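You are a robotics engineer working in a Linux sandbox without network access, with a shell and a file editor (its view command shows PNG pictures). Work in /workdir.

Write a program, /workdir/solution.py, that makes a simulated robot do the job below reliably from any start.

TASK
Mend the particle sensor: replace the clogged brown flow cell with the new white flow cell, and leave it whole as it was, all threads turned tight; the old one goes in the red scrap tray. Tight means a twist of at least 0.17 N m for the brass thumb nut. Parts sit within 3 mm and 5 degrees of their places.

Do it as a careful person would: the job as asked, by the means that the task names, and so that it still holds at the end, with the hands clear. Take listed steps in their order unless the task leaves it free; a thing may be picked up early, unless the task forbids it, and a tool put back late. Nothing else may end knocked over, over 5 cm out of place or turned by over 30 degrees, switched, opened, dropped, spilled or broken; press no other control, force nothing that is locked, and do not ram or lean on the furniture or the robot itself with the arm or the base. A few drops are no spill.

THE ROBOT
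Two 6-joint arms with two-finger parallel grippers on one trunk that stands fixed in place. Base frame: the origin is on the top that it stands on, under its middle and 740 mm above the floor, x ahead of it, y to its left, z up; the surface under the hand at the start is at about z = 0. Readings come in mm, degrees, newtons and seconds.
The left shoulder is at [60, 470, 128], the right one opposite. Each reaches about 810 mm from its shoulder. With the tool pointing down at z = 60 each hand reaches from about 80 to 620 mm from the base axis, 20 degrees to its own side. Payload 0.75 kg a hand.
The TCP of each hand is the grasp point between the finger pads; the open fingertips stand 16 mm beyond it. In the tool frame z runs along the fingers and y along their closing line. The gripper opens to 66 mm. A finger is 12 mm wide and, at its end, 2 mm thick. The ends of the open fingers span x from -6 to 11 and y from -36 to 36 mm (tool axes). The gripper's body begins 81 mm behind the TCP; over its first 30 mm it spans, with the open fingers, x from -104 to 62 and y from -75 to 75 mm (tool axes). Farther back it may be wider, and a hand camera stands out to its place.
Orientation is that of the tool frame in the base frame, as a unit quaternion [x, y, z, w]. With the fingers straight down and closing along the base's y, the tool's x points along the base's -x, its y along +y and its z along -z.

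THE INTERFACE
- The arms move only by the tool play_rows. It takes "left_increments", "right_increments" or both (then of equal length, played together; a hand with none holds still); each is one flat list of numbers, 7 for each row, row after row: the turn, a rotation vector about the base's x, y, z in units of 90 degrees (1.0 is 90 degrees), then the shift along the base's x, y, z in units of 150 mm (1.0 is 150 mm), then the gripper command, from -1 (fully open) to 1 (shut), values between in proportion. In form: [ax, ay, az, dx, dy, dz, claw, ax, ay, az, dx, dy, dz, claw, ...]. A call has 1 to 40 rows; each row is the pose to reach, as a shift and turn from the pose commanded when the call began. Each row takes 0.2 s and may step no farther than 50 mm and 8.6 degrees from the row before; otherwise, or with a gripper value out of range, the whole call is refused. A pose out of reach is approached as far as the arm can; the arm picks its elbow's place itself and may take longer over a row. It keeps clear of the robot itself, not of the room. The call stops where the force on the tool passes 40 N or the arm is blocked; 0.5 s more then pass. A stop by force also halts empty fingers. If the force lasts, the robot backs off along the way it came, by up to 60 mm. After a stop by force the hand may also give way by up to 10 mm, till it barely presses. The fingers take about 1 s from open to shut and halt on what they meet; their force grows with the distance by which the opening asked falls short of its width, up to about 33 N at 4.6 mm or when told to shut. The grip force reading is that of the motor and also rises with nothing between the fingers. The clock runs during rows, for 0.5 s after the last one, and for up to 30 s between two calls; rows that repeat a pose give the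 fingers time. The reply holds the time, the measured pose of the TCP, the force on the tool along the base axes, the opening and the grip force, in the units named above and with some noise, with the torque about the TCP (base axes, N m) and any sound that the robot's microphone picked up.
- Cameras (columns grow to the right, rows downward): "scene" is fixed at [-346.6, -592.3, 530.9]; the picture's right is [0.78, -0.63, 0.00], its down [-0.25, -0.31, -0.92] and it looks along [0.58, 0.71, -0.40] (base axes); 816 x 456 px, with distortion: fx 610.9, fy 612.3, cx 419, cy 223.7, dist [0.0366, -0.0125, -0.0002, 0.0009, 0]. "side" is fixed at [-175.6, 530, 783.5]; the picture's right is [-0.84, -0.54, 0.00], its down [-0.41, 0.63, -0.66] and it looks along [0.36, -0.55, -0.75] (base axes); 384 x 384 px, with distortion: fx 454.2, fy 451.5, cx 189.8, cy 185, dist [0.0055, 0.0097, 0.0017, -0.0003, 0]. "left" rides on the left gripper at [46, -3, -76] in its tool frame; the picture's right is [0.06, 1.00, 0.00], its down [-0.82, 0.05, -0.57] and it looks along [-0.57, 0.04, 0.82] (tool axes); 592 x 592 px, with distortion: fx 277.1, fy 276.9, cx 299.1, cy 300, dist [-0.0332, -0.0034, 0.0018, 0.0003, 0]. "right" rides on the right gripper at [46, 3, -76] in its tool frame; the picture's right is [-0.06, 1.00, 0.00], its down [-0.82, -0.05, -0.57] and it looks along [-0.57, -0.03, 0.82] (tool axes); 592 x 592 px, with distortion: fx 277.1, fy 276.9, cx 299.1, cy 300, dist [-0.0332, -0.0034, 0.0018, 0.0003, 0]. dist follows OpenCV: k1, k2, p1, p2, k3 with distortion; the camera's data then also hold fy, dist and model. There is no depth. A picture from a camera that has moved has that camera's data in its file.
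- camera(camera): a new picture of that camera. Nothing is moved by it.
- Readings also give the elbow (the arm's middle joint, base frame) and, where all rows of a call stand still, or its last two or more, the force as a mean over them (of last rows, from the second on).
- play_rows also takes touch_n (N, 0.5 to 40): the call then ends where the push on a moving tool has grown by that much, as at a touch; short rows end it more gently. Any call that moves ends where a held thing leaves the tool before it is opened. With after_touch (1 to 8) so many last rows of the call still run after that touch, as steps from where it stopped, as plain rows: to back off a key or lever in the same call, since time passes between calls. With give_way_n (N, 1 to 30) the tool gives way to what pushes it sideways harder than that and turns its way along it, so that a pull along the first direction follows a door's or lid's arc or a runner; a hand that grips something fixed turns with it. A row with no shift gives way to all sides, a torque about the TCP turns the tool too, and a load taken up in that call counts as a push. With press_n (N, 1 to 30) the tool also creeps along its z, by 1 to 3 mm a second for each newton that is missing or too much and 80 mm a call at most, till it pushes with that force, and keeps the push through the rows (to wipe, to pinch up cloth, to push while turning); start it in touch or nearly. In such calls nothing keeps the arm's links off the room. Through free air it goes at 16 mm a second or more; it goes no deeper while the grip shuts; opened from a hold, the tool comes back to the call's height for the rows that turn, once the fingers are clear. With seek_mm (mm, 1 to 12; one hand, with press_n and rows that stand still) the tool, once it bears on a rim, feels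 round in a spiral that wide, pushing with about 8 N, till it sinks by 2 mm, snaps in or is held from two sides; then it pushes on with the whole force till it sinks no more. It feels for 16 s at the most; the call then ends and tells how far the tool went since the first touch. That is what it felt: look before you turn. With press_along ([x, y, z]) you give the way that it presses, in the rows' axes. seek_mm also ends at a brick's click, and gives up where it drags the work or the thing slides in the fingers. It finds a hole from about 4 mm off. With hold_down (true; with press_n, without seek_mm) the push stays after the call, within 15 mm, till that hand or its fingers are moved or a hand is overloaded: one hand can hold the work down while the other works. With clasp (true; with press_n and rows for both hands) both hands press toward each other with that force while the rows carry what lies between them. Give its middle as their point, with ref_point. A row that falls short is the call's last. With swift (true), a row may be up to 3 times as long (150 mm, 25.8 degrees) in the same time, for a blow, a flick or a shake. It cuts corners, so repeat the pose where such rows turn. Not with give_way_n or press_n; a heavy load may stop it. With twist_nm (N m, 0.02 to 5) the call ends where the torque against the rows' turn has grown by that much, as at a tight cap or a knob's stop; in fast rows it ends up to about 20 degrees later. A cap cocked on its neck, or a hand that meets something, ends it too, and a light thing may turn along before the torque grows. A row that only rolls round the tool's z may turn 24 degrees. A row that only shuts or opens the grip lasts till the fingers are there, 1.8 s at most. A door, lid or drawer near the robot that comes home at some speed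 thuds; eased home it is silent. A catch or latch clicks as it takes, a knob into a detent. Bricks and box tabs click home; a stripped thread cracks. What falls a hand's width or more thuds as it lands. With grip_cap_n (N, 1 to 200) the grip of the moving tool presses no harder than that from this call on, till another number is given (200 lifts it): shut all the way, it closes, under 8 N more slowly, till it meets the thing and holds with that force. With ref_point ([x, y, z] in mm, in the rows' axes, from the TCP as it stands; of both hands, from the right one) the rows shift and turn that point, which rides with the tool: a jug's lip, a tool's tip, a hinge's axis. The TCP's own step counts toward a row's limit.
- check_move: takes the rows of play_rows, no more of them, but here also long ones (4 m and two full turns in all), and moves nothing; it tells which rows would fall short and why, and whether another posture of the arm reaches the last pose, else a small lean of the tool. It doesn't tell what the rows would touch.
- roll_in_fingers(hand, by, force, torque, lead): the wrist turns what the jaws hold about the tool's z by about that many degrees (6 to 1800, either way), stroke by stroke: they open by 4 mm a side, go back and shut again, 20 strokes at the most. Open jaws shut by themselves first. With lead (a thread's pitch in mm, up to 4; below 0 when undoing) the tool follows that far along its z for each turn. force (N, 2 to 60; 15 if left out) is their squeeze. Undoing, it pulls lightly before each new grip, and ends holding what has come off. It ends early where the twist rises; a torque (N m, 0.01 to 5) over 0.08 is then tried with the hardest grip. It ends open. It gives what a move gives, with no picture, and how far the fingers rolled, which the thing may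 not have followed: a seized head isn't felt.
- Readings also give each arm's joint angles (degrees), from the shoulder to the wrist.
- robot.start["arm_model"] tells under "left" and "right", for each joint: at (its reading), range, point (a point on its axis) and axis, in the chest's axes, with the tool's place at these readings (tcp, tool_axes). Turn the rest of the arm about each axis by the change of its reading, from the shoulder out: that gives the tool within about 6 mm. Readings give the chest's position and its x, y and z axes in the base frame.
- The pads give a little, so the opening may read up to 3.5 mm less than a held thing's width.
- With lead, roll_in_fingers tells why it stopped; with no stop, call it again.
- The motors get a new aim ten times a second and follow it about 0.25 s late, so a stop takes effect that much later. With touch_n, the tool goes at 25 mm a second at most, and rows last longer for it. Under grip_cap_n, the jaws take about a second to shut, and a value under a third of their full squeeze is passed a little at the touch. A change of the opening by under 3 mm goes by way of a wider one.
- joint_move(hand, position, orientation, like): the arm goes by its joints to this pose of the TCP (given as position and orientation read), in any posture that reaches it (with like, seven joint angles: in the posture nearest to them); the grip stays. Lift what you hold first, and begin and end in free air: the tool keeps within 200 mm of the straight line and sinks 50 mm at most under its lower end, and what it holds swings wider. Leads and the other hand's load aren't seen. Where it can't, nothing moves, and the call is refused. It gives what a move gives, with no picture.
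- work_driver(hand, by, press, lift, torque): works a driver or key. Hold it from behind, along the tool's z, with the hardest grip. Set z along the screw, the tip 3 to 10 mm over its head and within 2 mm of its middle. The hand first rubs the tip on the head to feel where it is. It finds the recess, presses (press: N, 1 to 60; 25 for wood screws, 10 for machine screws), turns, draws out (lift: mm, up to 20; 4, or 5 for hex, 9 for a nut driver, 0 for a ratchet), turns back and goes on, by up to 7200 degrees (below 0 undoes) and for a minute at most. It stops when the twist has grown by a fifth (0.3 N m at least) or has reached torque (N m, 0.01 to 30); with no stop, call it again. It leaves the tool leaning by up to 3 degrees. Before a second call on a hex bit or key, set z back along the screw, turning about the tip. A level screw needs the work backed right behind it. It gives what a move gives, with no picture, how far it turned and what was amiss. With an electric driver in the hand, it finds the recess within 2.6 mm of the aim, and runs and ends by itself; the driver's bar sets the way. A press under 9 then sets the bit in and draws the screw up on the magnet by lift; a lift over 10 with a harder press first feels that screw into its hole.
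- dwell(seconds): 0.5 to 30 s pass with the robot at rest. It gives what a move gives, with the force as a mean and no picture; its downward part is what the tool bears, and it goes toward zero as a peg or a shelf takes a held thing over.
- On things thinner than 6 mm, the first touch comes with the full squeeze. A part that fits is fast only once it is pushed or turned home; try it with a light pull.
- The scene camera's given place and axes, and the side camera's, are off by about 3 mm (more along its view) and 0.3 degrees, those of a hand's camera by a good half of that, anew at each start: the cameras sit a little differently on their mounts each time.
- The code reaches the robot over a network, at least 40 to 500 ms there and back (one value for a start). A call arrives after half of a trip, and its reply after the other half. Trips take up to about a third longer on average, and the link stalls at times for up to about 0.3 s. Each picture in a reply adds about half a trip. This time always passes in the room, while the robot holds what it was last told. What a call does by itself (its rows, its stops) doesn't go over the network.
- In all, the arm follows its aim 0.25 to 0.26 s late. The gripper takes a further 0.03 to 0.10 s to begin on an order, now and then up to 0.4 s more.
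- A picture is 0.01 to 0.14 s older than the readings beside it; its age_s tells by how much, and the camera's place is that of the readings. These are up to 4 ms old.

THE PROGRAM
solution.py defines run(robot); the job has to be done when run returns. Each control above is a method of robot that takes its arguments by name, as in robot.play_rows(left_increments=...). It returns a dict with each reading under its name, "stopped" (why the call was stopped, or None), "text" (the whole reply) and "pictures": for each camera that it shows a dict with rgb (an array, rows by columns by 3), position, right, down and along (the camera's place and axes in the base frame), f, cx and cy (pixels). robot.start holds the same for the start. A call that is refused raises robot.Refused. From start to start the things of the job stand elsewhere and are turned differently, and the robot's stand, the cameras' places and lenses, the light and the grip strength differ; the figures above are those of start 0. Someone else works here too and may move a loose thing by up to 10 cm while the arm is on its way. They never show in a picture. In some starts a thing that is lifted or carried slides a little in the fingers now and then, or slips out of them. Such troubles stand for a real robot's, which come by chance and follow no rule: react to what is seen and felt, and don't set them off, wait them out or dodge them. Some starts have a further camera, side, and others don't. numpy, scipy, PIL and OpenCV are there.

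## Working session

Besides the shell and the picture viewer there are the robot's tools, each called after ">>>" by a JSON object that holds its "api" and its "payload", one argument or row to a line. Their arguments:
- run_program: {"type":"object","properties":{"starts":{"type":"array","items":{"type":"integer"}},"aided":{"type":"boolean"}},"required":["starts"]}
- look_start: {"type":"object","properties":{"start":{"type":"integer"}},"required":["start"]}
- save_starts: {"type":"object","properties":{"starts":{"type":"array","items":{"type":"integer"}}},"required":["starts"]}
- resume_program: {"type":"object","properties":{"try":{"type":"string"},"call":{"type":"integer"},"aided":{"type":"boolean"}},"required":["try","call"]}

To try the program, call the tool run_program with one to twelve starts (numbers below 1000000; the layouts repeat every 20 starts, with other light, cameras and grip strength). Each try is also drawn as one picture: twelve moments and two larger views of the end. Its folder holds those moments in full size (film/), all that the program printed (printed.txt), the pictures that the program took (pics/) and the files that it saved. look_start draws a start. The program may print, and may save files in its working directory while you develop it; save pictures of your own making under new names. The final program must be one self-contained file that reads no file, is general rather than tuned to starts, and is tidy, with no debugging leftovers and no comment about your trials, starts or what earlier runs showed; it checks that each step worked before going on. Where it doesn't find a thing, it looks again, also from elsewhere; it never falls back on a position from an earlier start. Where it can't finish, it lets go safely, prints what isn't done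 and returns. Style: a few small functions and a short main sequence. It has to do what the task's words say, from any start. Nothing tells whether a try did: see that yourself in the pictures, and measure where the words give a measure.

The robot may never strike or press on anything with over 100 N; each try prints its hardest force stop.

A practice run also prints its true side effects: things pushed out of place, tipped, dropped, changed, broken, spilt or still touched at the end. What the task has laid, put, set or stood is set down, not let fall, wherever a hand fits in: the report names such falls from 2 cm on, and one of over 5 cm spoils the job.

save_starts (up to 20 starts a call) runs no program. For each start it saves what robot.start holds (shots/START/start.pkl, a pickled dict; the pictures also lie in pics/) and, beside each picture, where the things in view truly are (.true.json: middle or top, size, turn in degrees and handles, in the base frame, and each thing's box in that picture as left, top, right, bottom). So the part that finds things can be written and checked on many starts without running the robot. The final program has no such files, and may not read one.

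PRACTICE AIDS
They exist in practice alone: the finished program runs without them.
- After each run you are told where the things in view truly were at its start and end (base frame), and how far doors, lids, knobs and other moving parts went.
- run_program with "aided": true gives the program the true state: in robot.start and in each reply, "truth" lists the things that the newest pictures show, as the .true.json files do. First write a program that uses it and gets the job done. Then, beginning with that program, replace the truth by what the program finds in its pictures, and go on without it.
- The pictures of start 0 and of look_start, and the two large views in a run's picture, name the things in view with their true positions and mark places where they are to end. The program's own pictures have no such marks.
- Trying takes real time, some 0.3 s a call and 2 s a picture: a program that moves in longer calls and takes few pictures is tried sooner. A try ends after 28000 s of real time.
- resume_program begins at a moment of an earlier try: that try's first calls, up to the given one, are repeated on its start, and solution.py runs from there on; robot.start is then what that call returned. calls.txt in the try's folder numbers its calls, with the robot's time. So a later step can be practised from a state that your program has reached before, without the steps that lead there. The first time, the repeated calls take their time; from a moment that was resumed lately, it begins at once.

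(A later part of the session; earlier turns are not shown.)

View /workdir/v/scenes0.png

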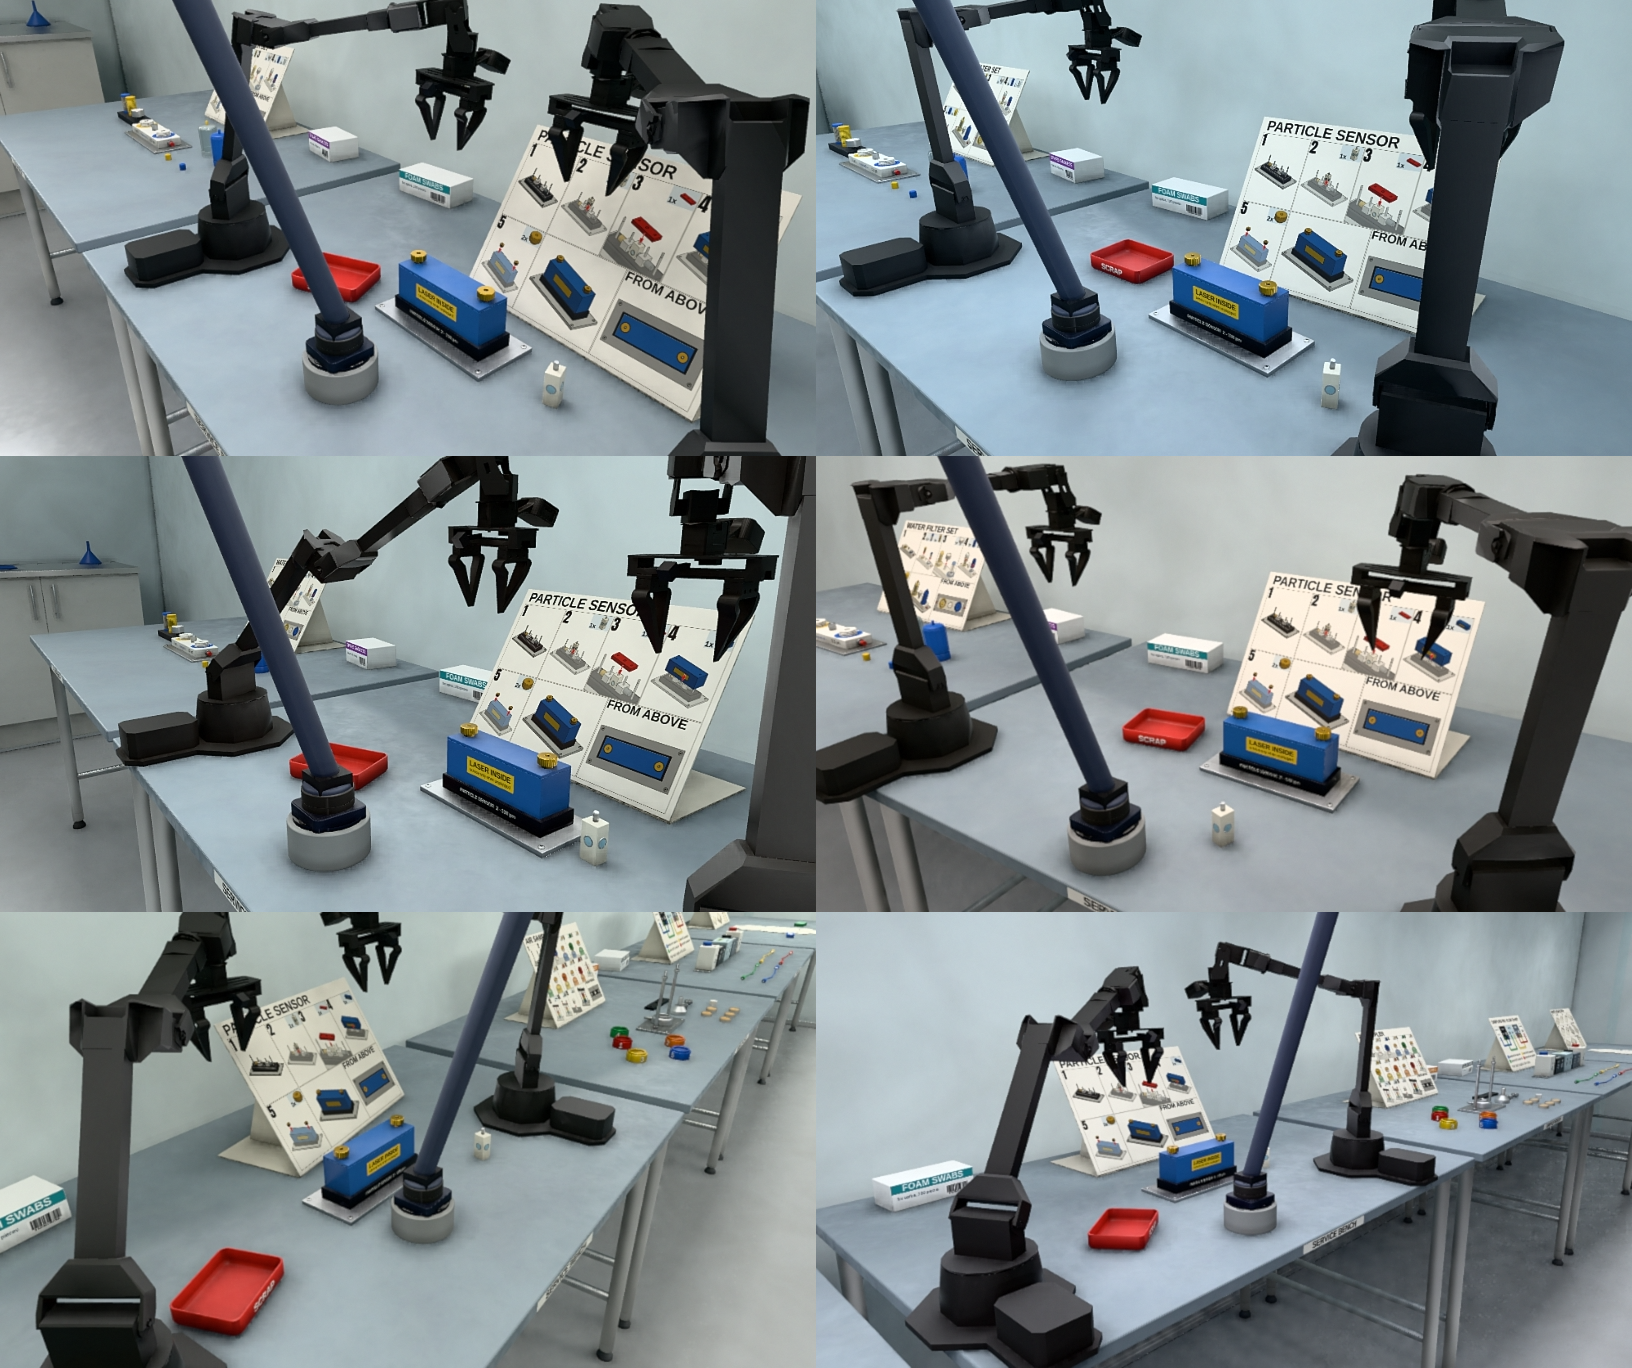

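View /workdir/v/scenes1.png

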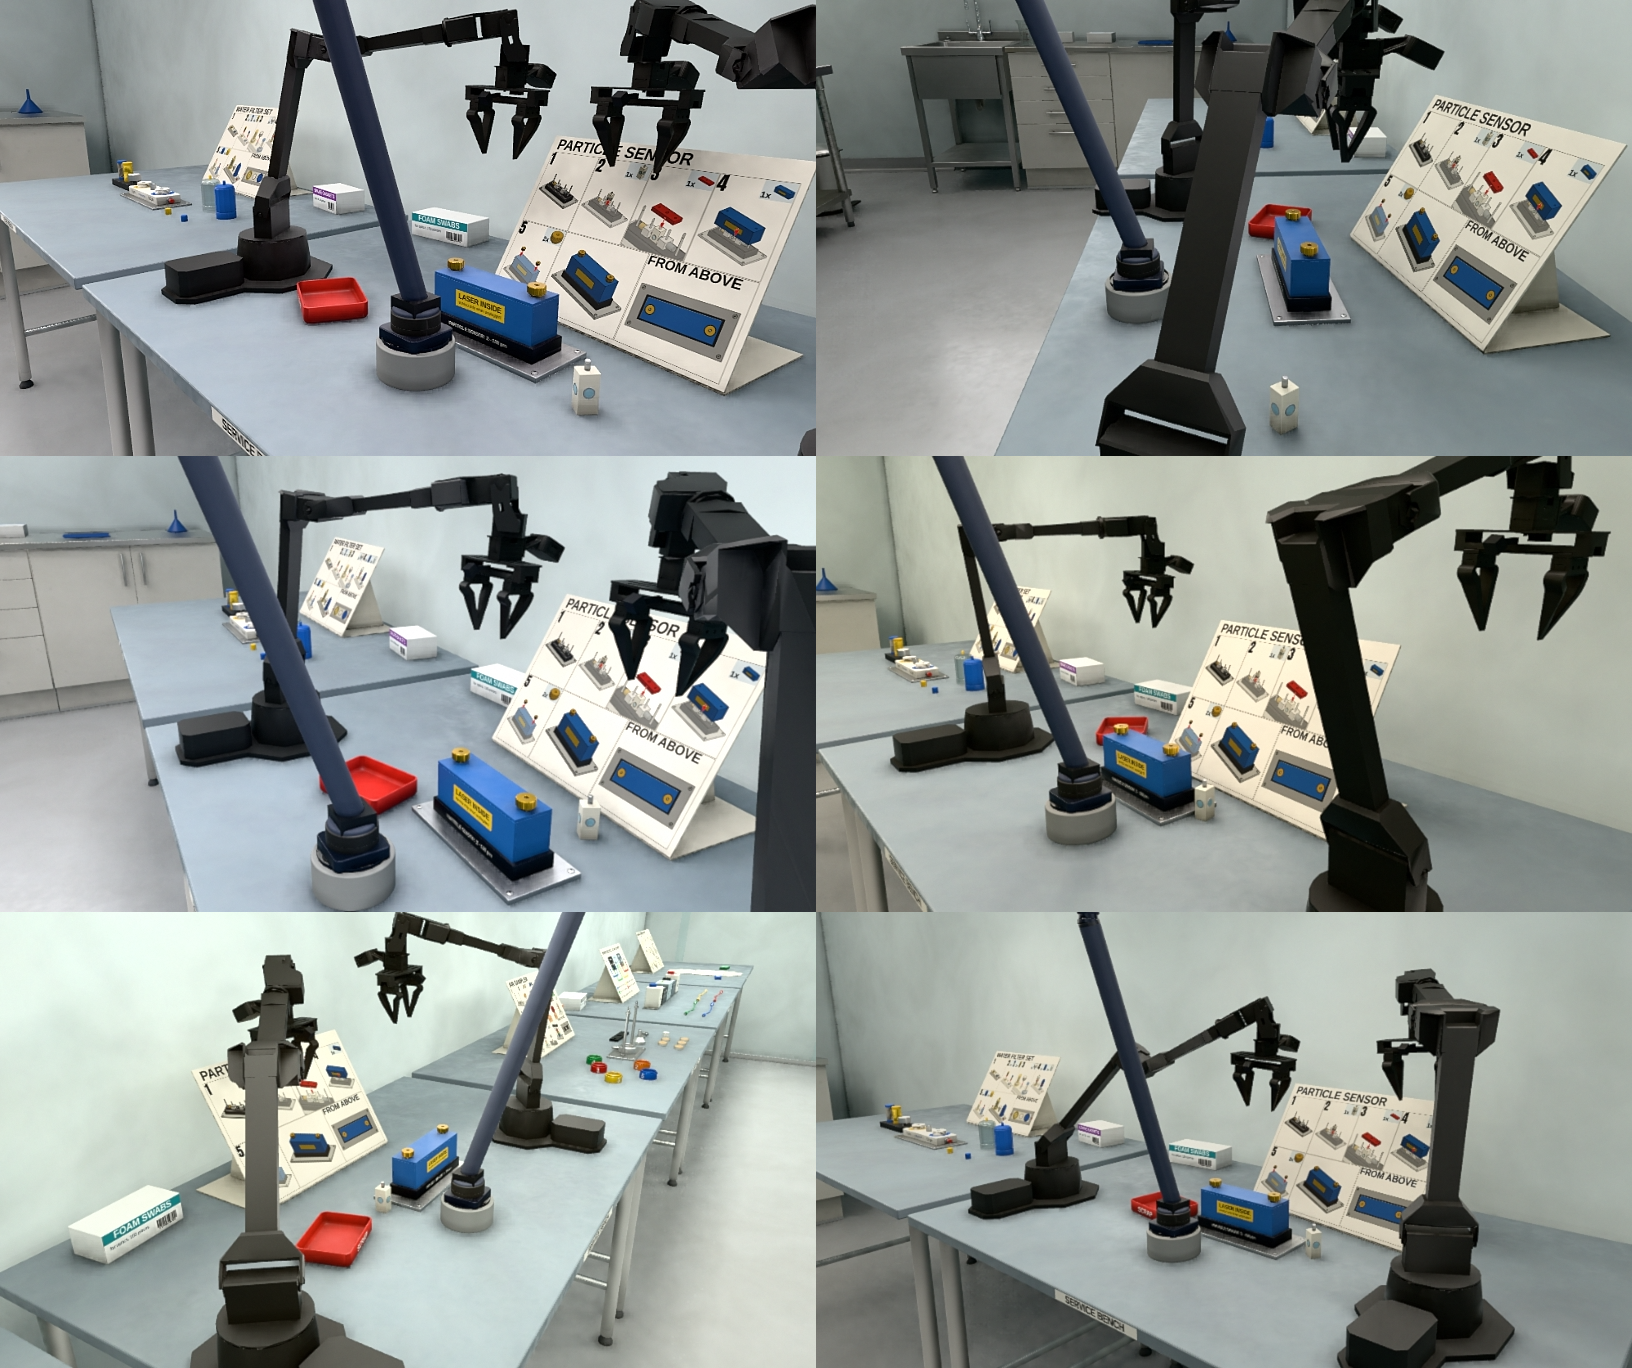

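```bash
cd /workdir; python3 -c "
from PIL import Image
a=Image.open('shots/6/pics/000_scene.png').crop((490,130,816,400)).resize((1304,1080),Image.LANCZOS)
a.save('v/leaf.png')
W=Image.new('RGB',(592*3,592*2))
k=0
for i in [2,3,7,8,12,14]:
    W.paste(Image.open(f'shots/{i}/pics/000_right.png').rotate(180),((k%3)*592,(k//3)*592));k+=1
W.save('v/rights.png')
"; python3 -c "
import pickle
for i in range(20):
    s=pickle.load(open(f'/workdir/shots/{i}/start.pkl','rb'))
    print(i,list(s['pictures']),s['left_position'],s['left_orientation'],s['right_position'],s['right_orientation'],s['pictures']['scene']['position'],s['pictures']['left']['f'],s['pictures']['left']['rgb'].shape,s['pictures']['scene']['rgb'].shape,s['chest position'],s['arm_model']['left']['point'][0])
"
```

```text
0 ['scene', 'right', 'left', 'side'] [320.4, 148.2, 251.8] [0.003, 1.0, 0.006, -0.004] [330.0, -123.7, 251.5] [-0.003, 1.0, -0.006, -0.004] [-346.6 -592.3  530.9] 277.1 (592, 592, 3) (456, 816, 3) [-0.1, 0.0, 127.9] [60.0, 470.0, -48.0]
1 ['scene', 'right', 'left', 'side'] [396.7, 469.8, 273.8] [0.001, 1.0, 0.001, -0.007] [347.7, -356.2, 279.3] [-0.001, 1.0, -0.003, -0.005] [-408.  -642.4  477.8] 277.1 (592, 592, 3) (456, 816, 3) [0.0, -0.0, 128.1] [60.0, 470.0, -48.0]
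2 ['scene', 'right', 'left', 'side'] [285.3, 40.0, 283.8] [0.003, 1.0, 0.007, -0.004] [342.4, -238.9, 252.6] [-0.002, 1.0, -0.004, -0.005] [-314.9 -605.5  389. ] 277.1 (592, 592, 3) (456, 816, 3) [0.2, -0.0, 128.1] [60.0, 470.0, -48.0]
3 ['scene', 'right', 'left', 'side'] [396.5, 469.9, 247.8] [0.002, 1.0, 0.002, -0.007] [316.3, -272.9, 252.8] [-0.001, 1.0, -0.004, -0.005] [-488.  -500.1  513.7] 277.1 (592, 592, 3) (456, 816, 3) [0.1, 0.1, 128.0] [60.0, 470.0, -48.0]
4 ['scene', 'right', 'left', 'side'] [343.9, 77.7, 251.0] [0.003, 1.0, 0.006, -0.005] [315.0, -275.1, 296.8] [-0.001, 1.0, -0.004, -0.005] [-460.1  657.6  564.6] 277.1 (592, 592, 3) (456, 816, 3) [0.3, 0.1, 128.1] [60.0, 470.0, -48.0]
5 ['scene', 'right', 'left', 'side'] [286.8, 26.9, 250.9] [0.003, 1.0, 0.008, -0.004] [273.4, -224.2, 312.9] [-0.002, 1.0, -0.005, -0.004] [-713.3  815.1  444.3] 277.1 (592, 592, 3) (456, 816, 3) [0.1, -0.0, 128.1] [60.0, 470.0, -48.0]
6 ['scene', 'right', 'left', 'side'] [320.9, 146.5, 252.3] [0.003, 1.0, 0.006, -0.005] [341.4, -91.2, 250.8] [-0.001, 1.0, -0.008, -0.005] [-469.5 -531.   366.2] 277.1 (592, 592, 3) (456, 816, 3) [0.0, -0.0, 127.9] [60.0, 470.0, -48.0]
7 ['scene', 'right', 'left', 'side'] [297.3, 190.5, 288.6] [0.002, 1.0, 0.005, -0.005] [286.0, -39.9, 251.2] [-0.003, 1.0, -0.007, -0.003] [  90.8 -822.6  434.3] 277.1 (592, 592, 3) (456, 816, 3) [0.1, -0.2, 127.9] [60.0, 470.0, -48.0]
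8 ['scene', 'right', 'left', 'side'] [309.7, 168.2, 252.3] [0.002, 1.0, 0.004, -0.005] [330.6, -123.0, 251.4] [-0.003, 1.0, -0.006, -0.004] [-224.4 -584.1  465.5] 277.1 (592, 592, 3) (456, 816, 3) [-0.2, 0.0, 128.0] [60.0, 470.0, -48.0]
9 ['scene', 'right', 'left', 'side'] [364.7, 366.5, 253.0] [0.001, 1.0, 0.003, -0.006] [300.8, -470.5, 324.8] [-0.001, 1.0, -0.001, -0.006] [-391.8 -779.8  409.5] 277.1 (592, 592, 3) (456, 816, 3) [-0.1, -0.0, 128.0] [60.0, 470.0, -48.0]
10 ['scene', 'right', 'left', 'side'] [347.1, 64.3, 250.6] [0.002, 1.0, 0.007, -0.004] [310.3, -280.6, 314.3] [-0.001, 1.0, -0.005, -0.005] [-429.3  926.   593.1] 277.1 (592, 592, 3) (456, 816, 3) [-0.1, 0.1, 128.3] [60.0, 470.0, -48.0]
11 ['scene', 'right', 'left', 'side'] [287.8, 20.8, 251.0] [0.003, 1.0, 0.008, -0.004] [324.9, -313.4, 295.6] [-0.002, 1.0, -0.002, -0.006] [-757.1 -773.9  456.1] 277.1 (592, 592, 3) (456, 816, 3) [-0.0, 0.1, 127.9] [60.0, 470.0, -48.0]
12 ['scene', 'right', 'left', 'side'] [278.8, 73.5, 287.4] [0.003, 1.0, 0.007, -0.004] [374.1, -262.2, 252.5] [-0.001, 1.0, -0.005, -0.006] [-485.6 -499.7  454.7] 277.1 (592, 592, 3) (456, 816, 3) [0.0, -0.2, 128.0] [60.0, 470.0, -48.0]
13 ['scene', 'right', 'left', 'side'] [316.6, 274.0, 295.4] [0.0, 1.0, 0.005, -0.004] [287.3, -26.7, 250.5] [-0.002, 1.0, -0.008, -0.004] [-441.6 -841.1  646.9] 277.1 (592, 592, 3) (456, 816, 3) [0.0, 0.1, 128.0] [60.0, 470.0, -48.0]
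14 ['scene', 'right', 'left', 'side'] [312.1, 166.4, 273.1] [0.003, 1.0, 0.006, -0.003] [326.9, -132.1, 251.8] [-0.003, 1.0, -0.006, -0.005] [-271.6 -623.8  449.2] 277.1 (592, 592, 3) (456, 816, 3) [-0.1, 0.1, 128.2] [60.0, 470.0, -48.0]
15 ['scene', 'right', 'left', 'side'] [303.1, 288.7, 293.8] [0.001, 1.0, 0.004, -0.004] [301.0, -469.6, 325.1] [0.001, 1.0, 0.0, -0.005] [-423.2 -785.5  403.6] 277.1 (592, 592, 3) (456, 816, 3) [-0.0, -0.1, 128.0] [60.0, 470.0, -48.0]
16 ['scene', 'right', 'left', 'side'] [284.8, 48.2, 291.1] [0.003, 1.0, 0.007, -0.003] [347.8, -229.9, 252.9] [-0.002, 1.0, -0.003, -0.006] [-582.   460.5  507.2] 277.1 (592, 592, 3) (456, 816, 3) [0.1, -0.2, 128.0] [60.0, 470.0, -48.0]
17 ['scene', 'right', 'left', 'side'] [307.6, 173.2, 252.7] [0.002, 1.0, 0.005, -0.005] [319.4, -150.3, 252.8] [-0.002, 1.0, -0.004, -0.004] [-365.8 -617.4  376.4] 277.1 (592, 592, 3) (456, 816, 3) [0.0, 0.2, 128.1] [60.0, 470.0, -48.0]
18 ['scene', 'right', 'left', 'side'] [345.6, 68.1, 251.0] [0.003, 1.0, 0.007, -0.004] [345.9, -233.0, 253.1] [-0.002, 1.0, -0.004, -0.005] [-337.8 -494.   482.7] 277.1 (592, 592, 3) (456, 816, 3) [0.0, 0.1, 128.2] [60.0, 470.0, -48.0]
19 ['scene', 'right', 'left', 'side'] [396.7, 469.7, 308.4] [-0.001, 1.0, 0.001, -0.008] [281.3, -213.8, 316.4] [-0.002, 1.0, -0.005, -0.005] [-427.8 -560.5  495. ] 277.1 (592, 592, 3) (456, 816, 3) [0.0, 0.1, 128.0] [60.0, 470.0, -48.0]
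```

View /workdir/v/leaf.png

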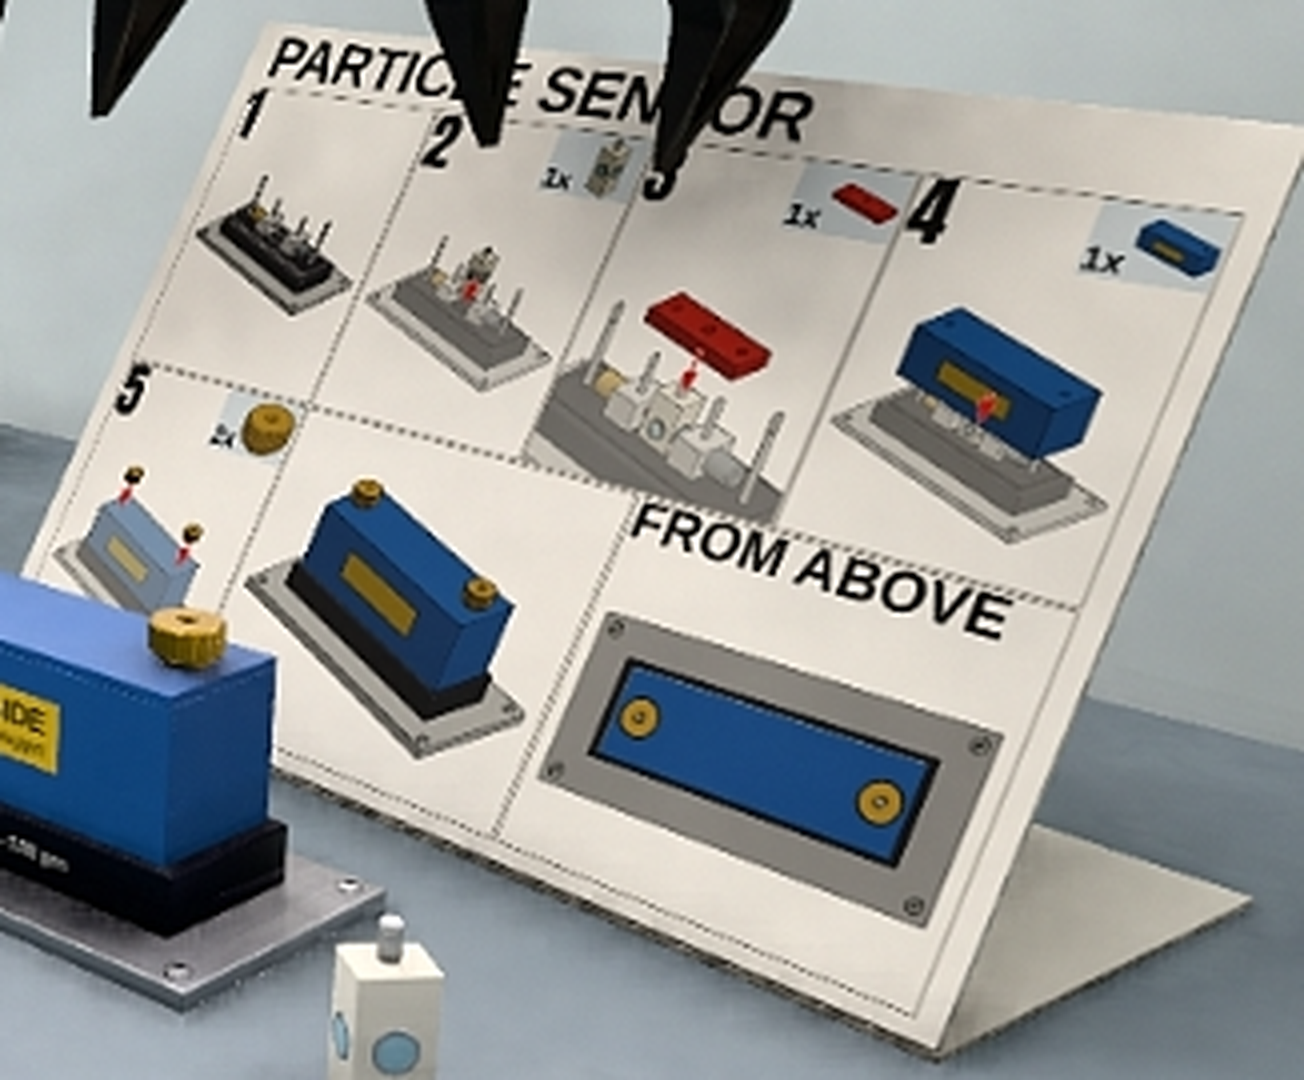

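View /workdir/v/rights.png

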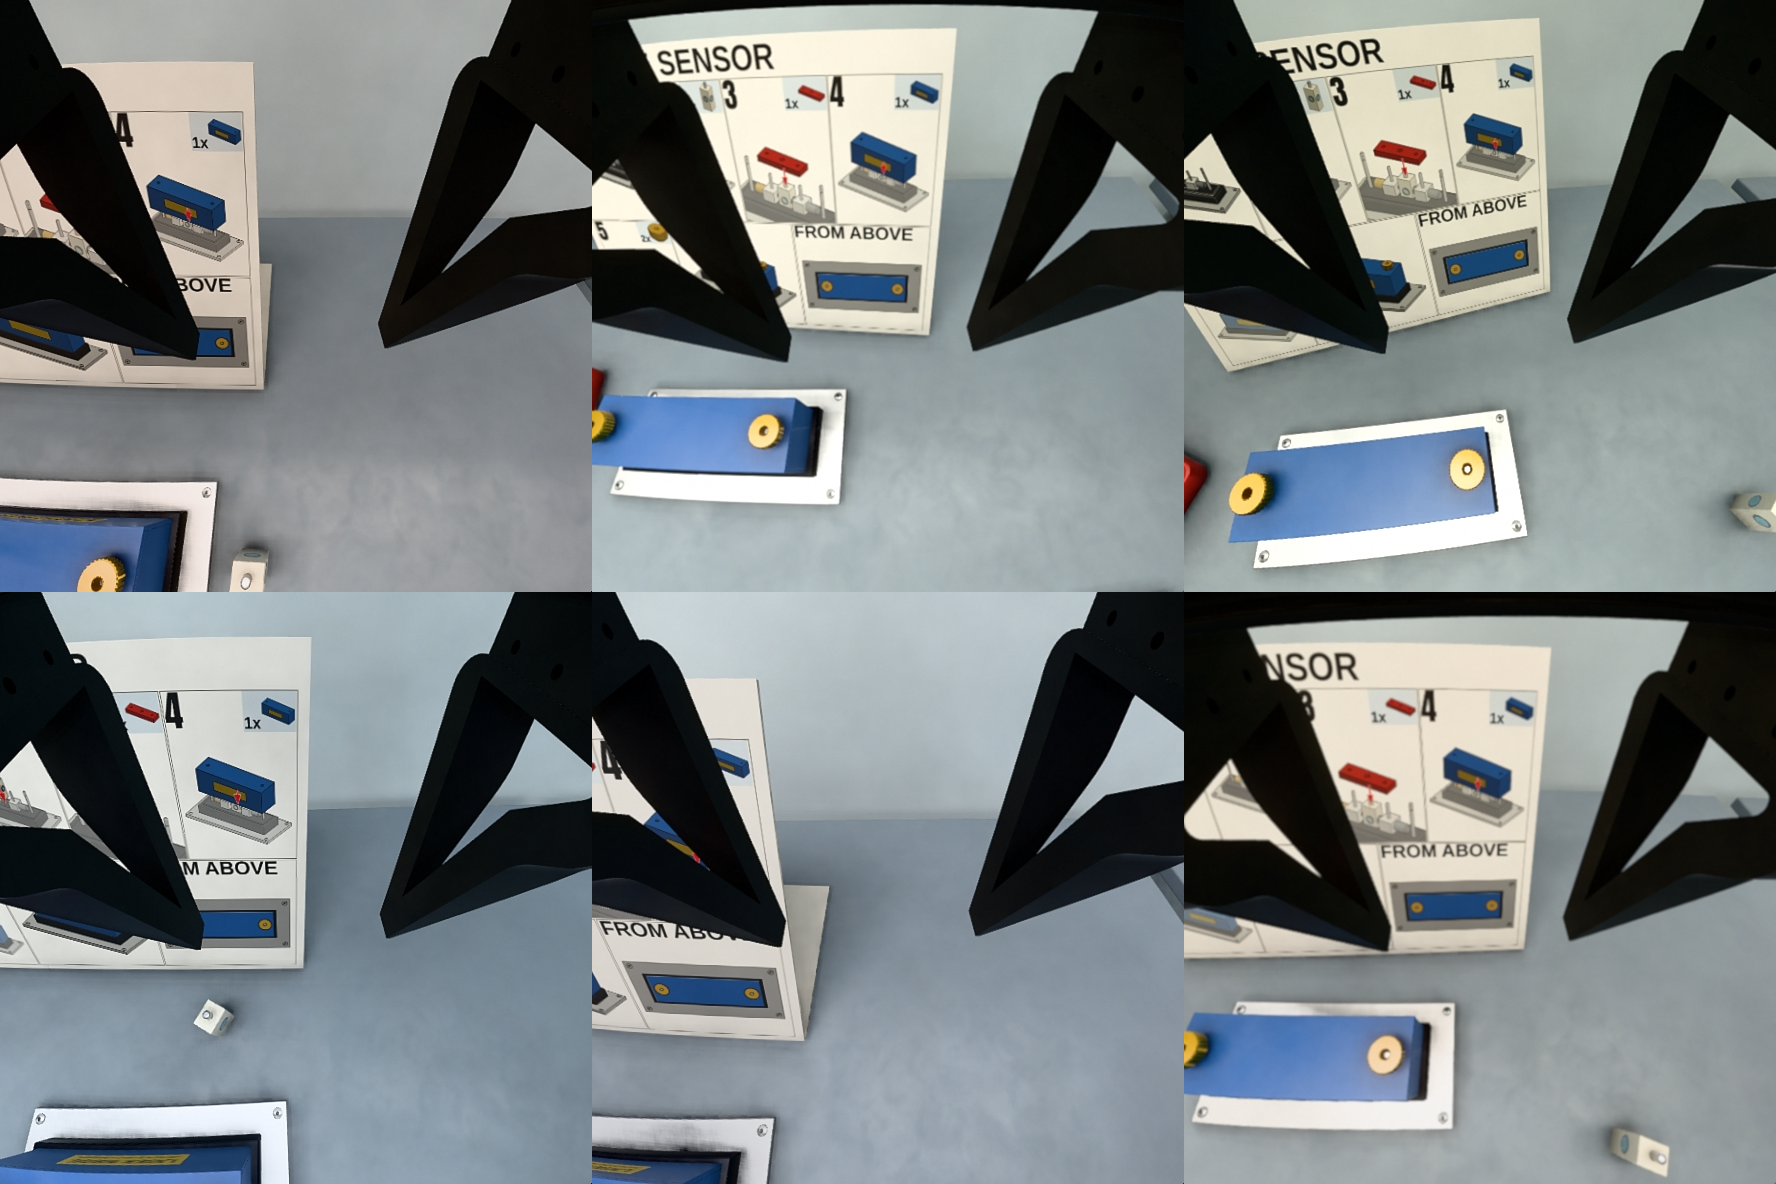

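```bash
cd /workdir; python3 -c "
import pickle,numpy as np
np.set_printoptions(precision=4,suppress=True,linewidth=200)
for i in range(20):
    s=pickle.load(open(f'/workdir/shots/{i}/start.pkl','rb'))
    for c in ['left','right','scene']:
        p=s['pictures'][c]; print(i,c,p['f'],p['fy'],p['cx'],p['cy'],p['dist'],p['model'])
" | head -40
cat > solution.py <<'EOF'
import numpy as np, pickle, os, time
from scipy.spatial.transform import Rotation as Rot
DOWN=Rot.from_quat([0,1,0,0])
LOG=[]
def rows_to(dp,drot,grip,step=35.,astep=7.,hold=1):
    rv=drot.as_rotvec(degrees=True)
    n=max(1,int(np.ceil(max(np.linalg.norm(dp)/step,np.linalg.norm(rv)/astep))))
    out=[]
    for k in list(range(1,n+1))+[n]*hold:
        out+=list(rv*k/n/90)+list(np.array(dp)*k/n/150)+[grip]
    return out
def run(robot):
    print(os.getcwd(),os.listdir('.'),[a for a in dir(robot) if not a.startswith('_')])
    s=robot.start
    print(s.get('truth'))
    st=[s]
    def go(h,p,R,grip=-1,n=1):
        for _ in range(n):
            r=st[0]
            dp=np.array(p)-r[h+'_position']; dr=R*Rot.from_quat(r[h+'_orientation']).inv()
            r=robot.play_rows(**{h+'_increments':rows_to(dp,dr,grip)})
            st[0]=r
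            print(h,'aim',p,'err',np.round(np.array(r[h+'_position'])-p,1),np.round((Rot.from_quat(r[h+'_orientation'])*R.inv()).as_rotvec(degrees=True),1),r[h+'_ft_force'],r['clock'],list(r.get('pictures',{})))
        return r
    def pic(c):
        r=robot.camera(camera=c); LOG.append(r); return r
    r=go('left',[280,300,280],DOWN)
    print(r)
    for p in [[195,-74,250],[195,-74,190],[195,-74,140],[195,0,140],[195,0,200],[195,74,140]]:
        go('right',p,DOWN,n=3)
        r=pic('right')
    print({k:v for k,v in r.items() if k!='pictures'})
    pic('scene')
    pickle.dump(LOG,open('log.pkl','wb'))
EOF
```

```text
0 left 277.1 276.9 299.1 300.0 [-0.0332 -0.0034  0.0018  0.0003  0.    ] radial
0 right 277.1 276.9 299.1 300.0 [-0.0332 -0.0034  0.0018  0.0003  0.    ] radial
0 scene 610.9 612.3 419.0 223.7 [ 0.0366 -0.0125 -0.0002  0.0009  0.    ] radial
1 left 277.1 276.9 299.1 300.0 [-0.0332 -0.0034  0.0018  0.0003  0.    ] radial
1 right 277.1 276.9 299.1 300.0 [-0.0332 -0.0034  0.0018  0.0003  0.    ] radial
1 scene 610.9 612.3 419.0 223.7 [ 0.0366 -0.0125 -0.0002  0.0009  0.    ] radial
2 left 277.1 276.9 299.1 300.0 [-0.0332 -0.0034  0.0018  0.0003  0.    ] radial
2 right 277.1 276.9 299.1 300.0 [-0.0332 -0.0034  0.0018  0.0003  0.    ] radial
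2 scene 610.9 612.3 419.0 223.7 [ 0.0366 -0.0125 -0.0002  0.0009  0.    ] radial
3 left 277.1 276.9 299.1 300.0 [-0.0332 -0.0034  0.0018  0.0003  0.    ] radial
3 right 277.1 276.9 299.1 300.0 [-0.0332 -0.0034  0.0018  0.0003  0.    ] radial
3 scene 610.9 612.3 419.0 223.7 [ 0.0366 -0.0125 -0.0002  0.0009  0.    ] radial
4 left 277.1 276.9 299.1 300.0 [-0.0332 -0.0034  0.0018  0.0003  0.    ] radial
4 right 277.1 276.9 299.1 300.0 [-0.0332 -0.0034  0.0018  0.0003  0.    ] radial
4 scene 602.2 603.7 419.0 223.7 [ 0.0366 -0.0125 -0.0002  0.0009  0.    ] radial
5 left 277.1 276.9 299.1 300.0 [-0.0332 -0.0034  0.0018  0.0003  0.    ] radial
5 right 277.1 276.9 299.1 300.0 [-0.0332 -0.0034  0.0018  0.0003  0.    ] radial
5 scene 610.9 612.3 419.0 223.7 [ 0.0366 -0.0125 -0.0002  0.0009  0.    ] radial
6 left 277.1 276.9 299.1 300.0 [-0.0332 -0.0034  0.0018  0.0003  0.    ] radial
6 right 277.1 276.9 299.1 300.0 [-0.0332 -0.0034  0.0018  0.0003  0.    ] radial
6 scene 610.9 612.3 419.0 223.7 [ 0.0366 -0.0125 -0.0002  0.0009  0.    ] radial
7 left 277.1 276.9 299.1 300.0 [-0.0332 -0.0034  0.0018  0.0003  0.    ] radial
7 right 277.1 276.9 299.1 300.0 [-0.0332 -0.0034  0.0018  0.0003  0.    ] radial
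7 scene 610.9 612.3 419.0 223.7 [ 0.0366 -0.0125 -0.0002  0.0009  0.    ] radial
8 left 277.1 276.9 299.1 300.0 [-0.0332 -0.0034  0.0018  0.0003  0.    ] radial
8 right 277.1 276.9 299.1 300.0 [-0.0332 -0.0034  0.0018  0.0003  0.    ] radial
8 scene 610.9 612.3 419.0 223.7 [ 0.0366 -0.0125 -0.0002  0.0009  0.    ] radial
9 left 277.1 276.9 299.1 300.0 [-0.0332 -0.0034  0.0018  0.0003  0.    ] radial
9 right 277.1 276.9 299.1 300.0 [-0.0332 -0.0034  0.0018  0.0003  0.    ] radial
9 scene 610.9 612.3 419.0 223.7 [ 0.0366 -0.0125 -0.0002  0.0009  0.    ] radial
10 left 277.1 276.9 299.1 300.0 [-0.0332 -0.0034  0.0018  0.0003  0.    ] radial
10 right 277.1 276.9 299.1 300.0 [-0.0332 -0.0034  0.0018  0.0003  0.    ] radial
10 scene 610.9 612.3 419.0 223.7 [ 0.0366 -0.0125 -0.0002  0.0009  0.    ] radial
11 left 277.1 276.9 299.1 300.0 [-0.0332 -0.0034  0.0018  0.0003  0.    ] radial
11 right 277.1 276.9 299.1 300.0 [-0.0332 -0.0034  0.0018  0.0003  0.    ] radial
11 scene 610.9 612.3 419.0 223.7 [ 0.0366 -0.0125 -0.0002  0.0009  0.    ] radial
12 left 277.1 276.9 299.1 300.0 [-0.0332 -0.0034  0.0018  0.0003  0.    ] radial
12 right 277.1 276.9 299.1 300.0 [-0.0332 -0.0034  0.0018  0.0003  0.    ] radial
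12 scene 610.9 612.3 419.0 223.7 [ 0.0366 -0.0125 -0.0002  0.0009  0.    ] radial
13 left 277.1 276.9 299.1 300.0 [-0.0332 -0.0034  0.0018  0.0003  0.    ] radial
```

>>> {"api": "run_program", "payload": {
  "starts": [0],
  "aided": true
}}

```text
start 0: the program ran to its end; ended at 27 s after 26 calls; force stops 0; side effects: none; picture: runs/002_start0/film.png
truly, at the start (base frame, mm): white flow cell middle [189.0, -207.0, 31.0], turned 20.0 degrees; blue sensor hood middle [195.0, 0.0, 59.0], turned -90.0 degrees; brass thumb nut middle [195.0, 74.0, 95.0], turned -90.0 degrees; brass thumb nut middle [195.0, -74.0, 95.0], turned -90.0 degrees; scrap top [139.0, 231.0, 4.0], turned -64.0 degrees; sensor leaflet middle [392.0, -135.0, 133.0], turned -92.0 degrees; red scrap tray middle [139.0, 231.0, 14.0], turned -64.0 degrees; sealed swab carton middle [555.0, 450.0, 28.0], turned -85.0 degrees
truly, at the end (base frame, mm): white flow cell middle [189.0, -207.0, 31.0], turned 20.0 degrees; blue sensor hood middle [195.0, 0.0, 59.0], turned -90.0 degrees; brass thumb nut middle [195.0, 74.0, 95.0], turned -90.0 degrees; brass thumb nut middle [195.0, -74.0, 95.0], turned -90.0 degrees; scrap top [139.0, 231.0, 4.0], turned -64.0 degrees; red scrap tray middle [139.0, 231.0, 14.0], turned -64.0 degrees; sensor leaflet middle [392.0, -135.0, 133.0], turned -92.0 degrees; sealed swab carton middle [555.0, 450.0, 28.0], turned -85.0 degrees
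0.3] [ 0.  -0.2  0. ] [2.5, 6.1, 1.8] 6.1 []
right aim [195, -74, 190] err [-1.2 -2.1  0.8] [ 0.  -0.1 -0.1] [2.9, 6.3, 1.5] 7.7 []
right aim [195, -74, 190] err [-2.  -1.7  0.9] [ 0.1  0.  -0.1] [0.8, 1.8, 0.1] 8.8 []
right aim [195, -74, 190] err [-1.7 -1.2  1.7] [0.3 0.  0. ] [-1.1, -3.4, -1.5] 10.0 []
right aim [195, -74, 140] err [0.4 2.2 5.7] [ 1.3 -0.3  0. ] [0.0, 0.8, 2.4] 11.6 []
right aim [195, -74, 140] err [-0.1  0.5 -1.1] [-0.2  0.2  0. ] [0.1, 1.2, 2.1] 12.7 []
right aim [195, -74, 140] err [-0.2 -0.1 -1.3] [-0.3  0.2  0. ] [-1.2, -2.0, -0.1] 13.8 []
right aim [195, 0, 140] err [-0.3 -3.9 -3.3] [-0.5  0.   0. ] [-2.4, -5.4, -0.7] 15.7 []
right aim [195, 0, 140] err [1.  1.1 0.6] [ 0.1 -0.2  0. ] [-2.4, -6.5, -1.5] 16.8 []
right aim [195, 0, 140] err [1.  1.2 0.5] [ 0.1 -0.2  0. ] [1.6, 0.6, 1.1] 17.9 []
right aim [195, 0, 200] err [-1.2 -0.4 -2.9] [-0.3  0.3  0.1] [-1.3, -3.9, -2.3] 19.6 []
right aim [195, 0, 200] err [-0.7  0.6  3.1] [0.1 0.1 0.1] [-1.2, -6.2, -3.3] 20.7 []
right aim [195, 0, 200] err [-0.2  1.8  1.5] [0.3 0.  0.1] [-0.4, 3.0, 2.7] 21.8 []
right aim [195, 74, 140] err [ 3.3 -0.7 -4.1] [-0.3 -0.1 -0.1] [-2.2, -10.5, -2.9] 23.7 []
right aim [195, 74, 140] err [ 0.4  0.2 -5.2] [-0.3 -0.1 -0.1] [1.8, 7.1, 3.0] 24.8 []
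right aim [195, 74, 140] err [ 0.  -0.9 -2.4] [-0.5  0.   0. ] [-1.4, -4.6, -1.2] 25.9 []
{'stopped': None, 'text': 'taken', 'taken': '', 'truth': [{'name': 'white flow cell', 'centre': [189.0, -207.0, 31.0], 'size': [24.0, 20.0, 62.0], 'yaw': 20.0, 'tilt': 0, 'foot_top_z': [0.0, 62.0]}, {'name': 'blue sensor hood', 'centre': [195.0, 0.0, 59.0], 'size': [180.0, 56.0, 58.0], 'yaw': -90.0, 'tilt': 0, 'foot_top_z': [30.0, 88.0]}, {'name': 'brass thumb nut', 'centre': [195.0, 74.0, 95.0], 'size': [25.0, 25.0, 15.0], 'yaw': -90.0, 'tilt': 0, 'foot_top_z': [88.0, 103.0]}, {'name': 'brass thumb nut', 'centre': [195.0, -74.0, 95.0], 'size': [25.0, 25.0, 15.0], 'yaw': -90.0, 'tilt': 0, 'foot_top_z': [88.0, 103.0]}, {'name': 'scrap', 'top': [139.0, 231.0, 4.0], 'size': [124.0, 94.0], 'yaw': -64.0}, {'name': 'red scrap tray', 'centre': [139.0, 231.0, 14.0], 'size': [130.0, 100.0, 28.0], 'yaw': -64.0, 'tilt': 0, 'foot_top_z': [0.0, 28.0]}, {'name': 'sensor leaflet', 'centre': [392.0, -135.0, 133.0], 'size': [420.0, 193.0, 265.0], 'yaw': -92.0, 'tilt': 0, 'foot_top_z': [0.0, 265.0]}, {'name': 'sealed swab carton', 'centre': [555.0, 450.0, 28.0], 'size': [170.0, 80.0, 55.0], 'yaw': -85.0, 'tilt': 0, 'foot_top_z': [0.0, 55.0]}]}
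```

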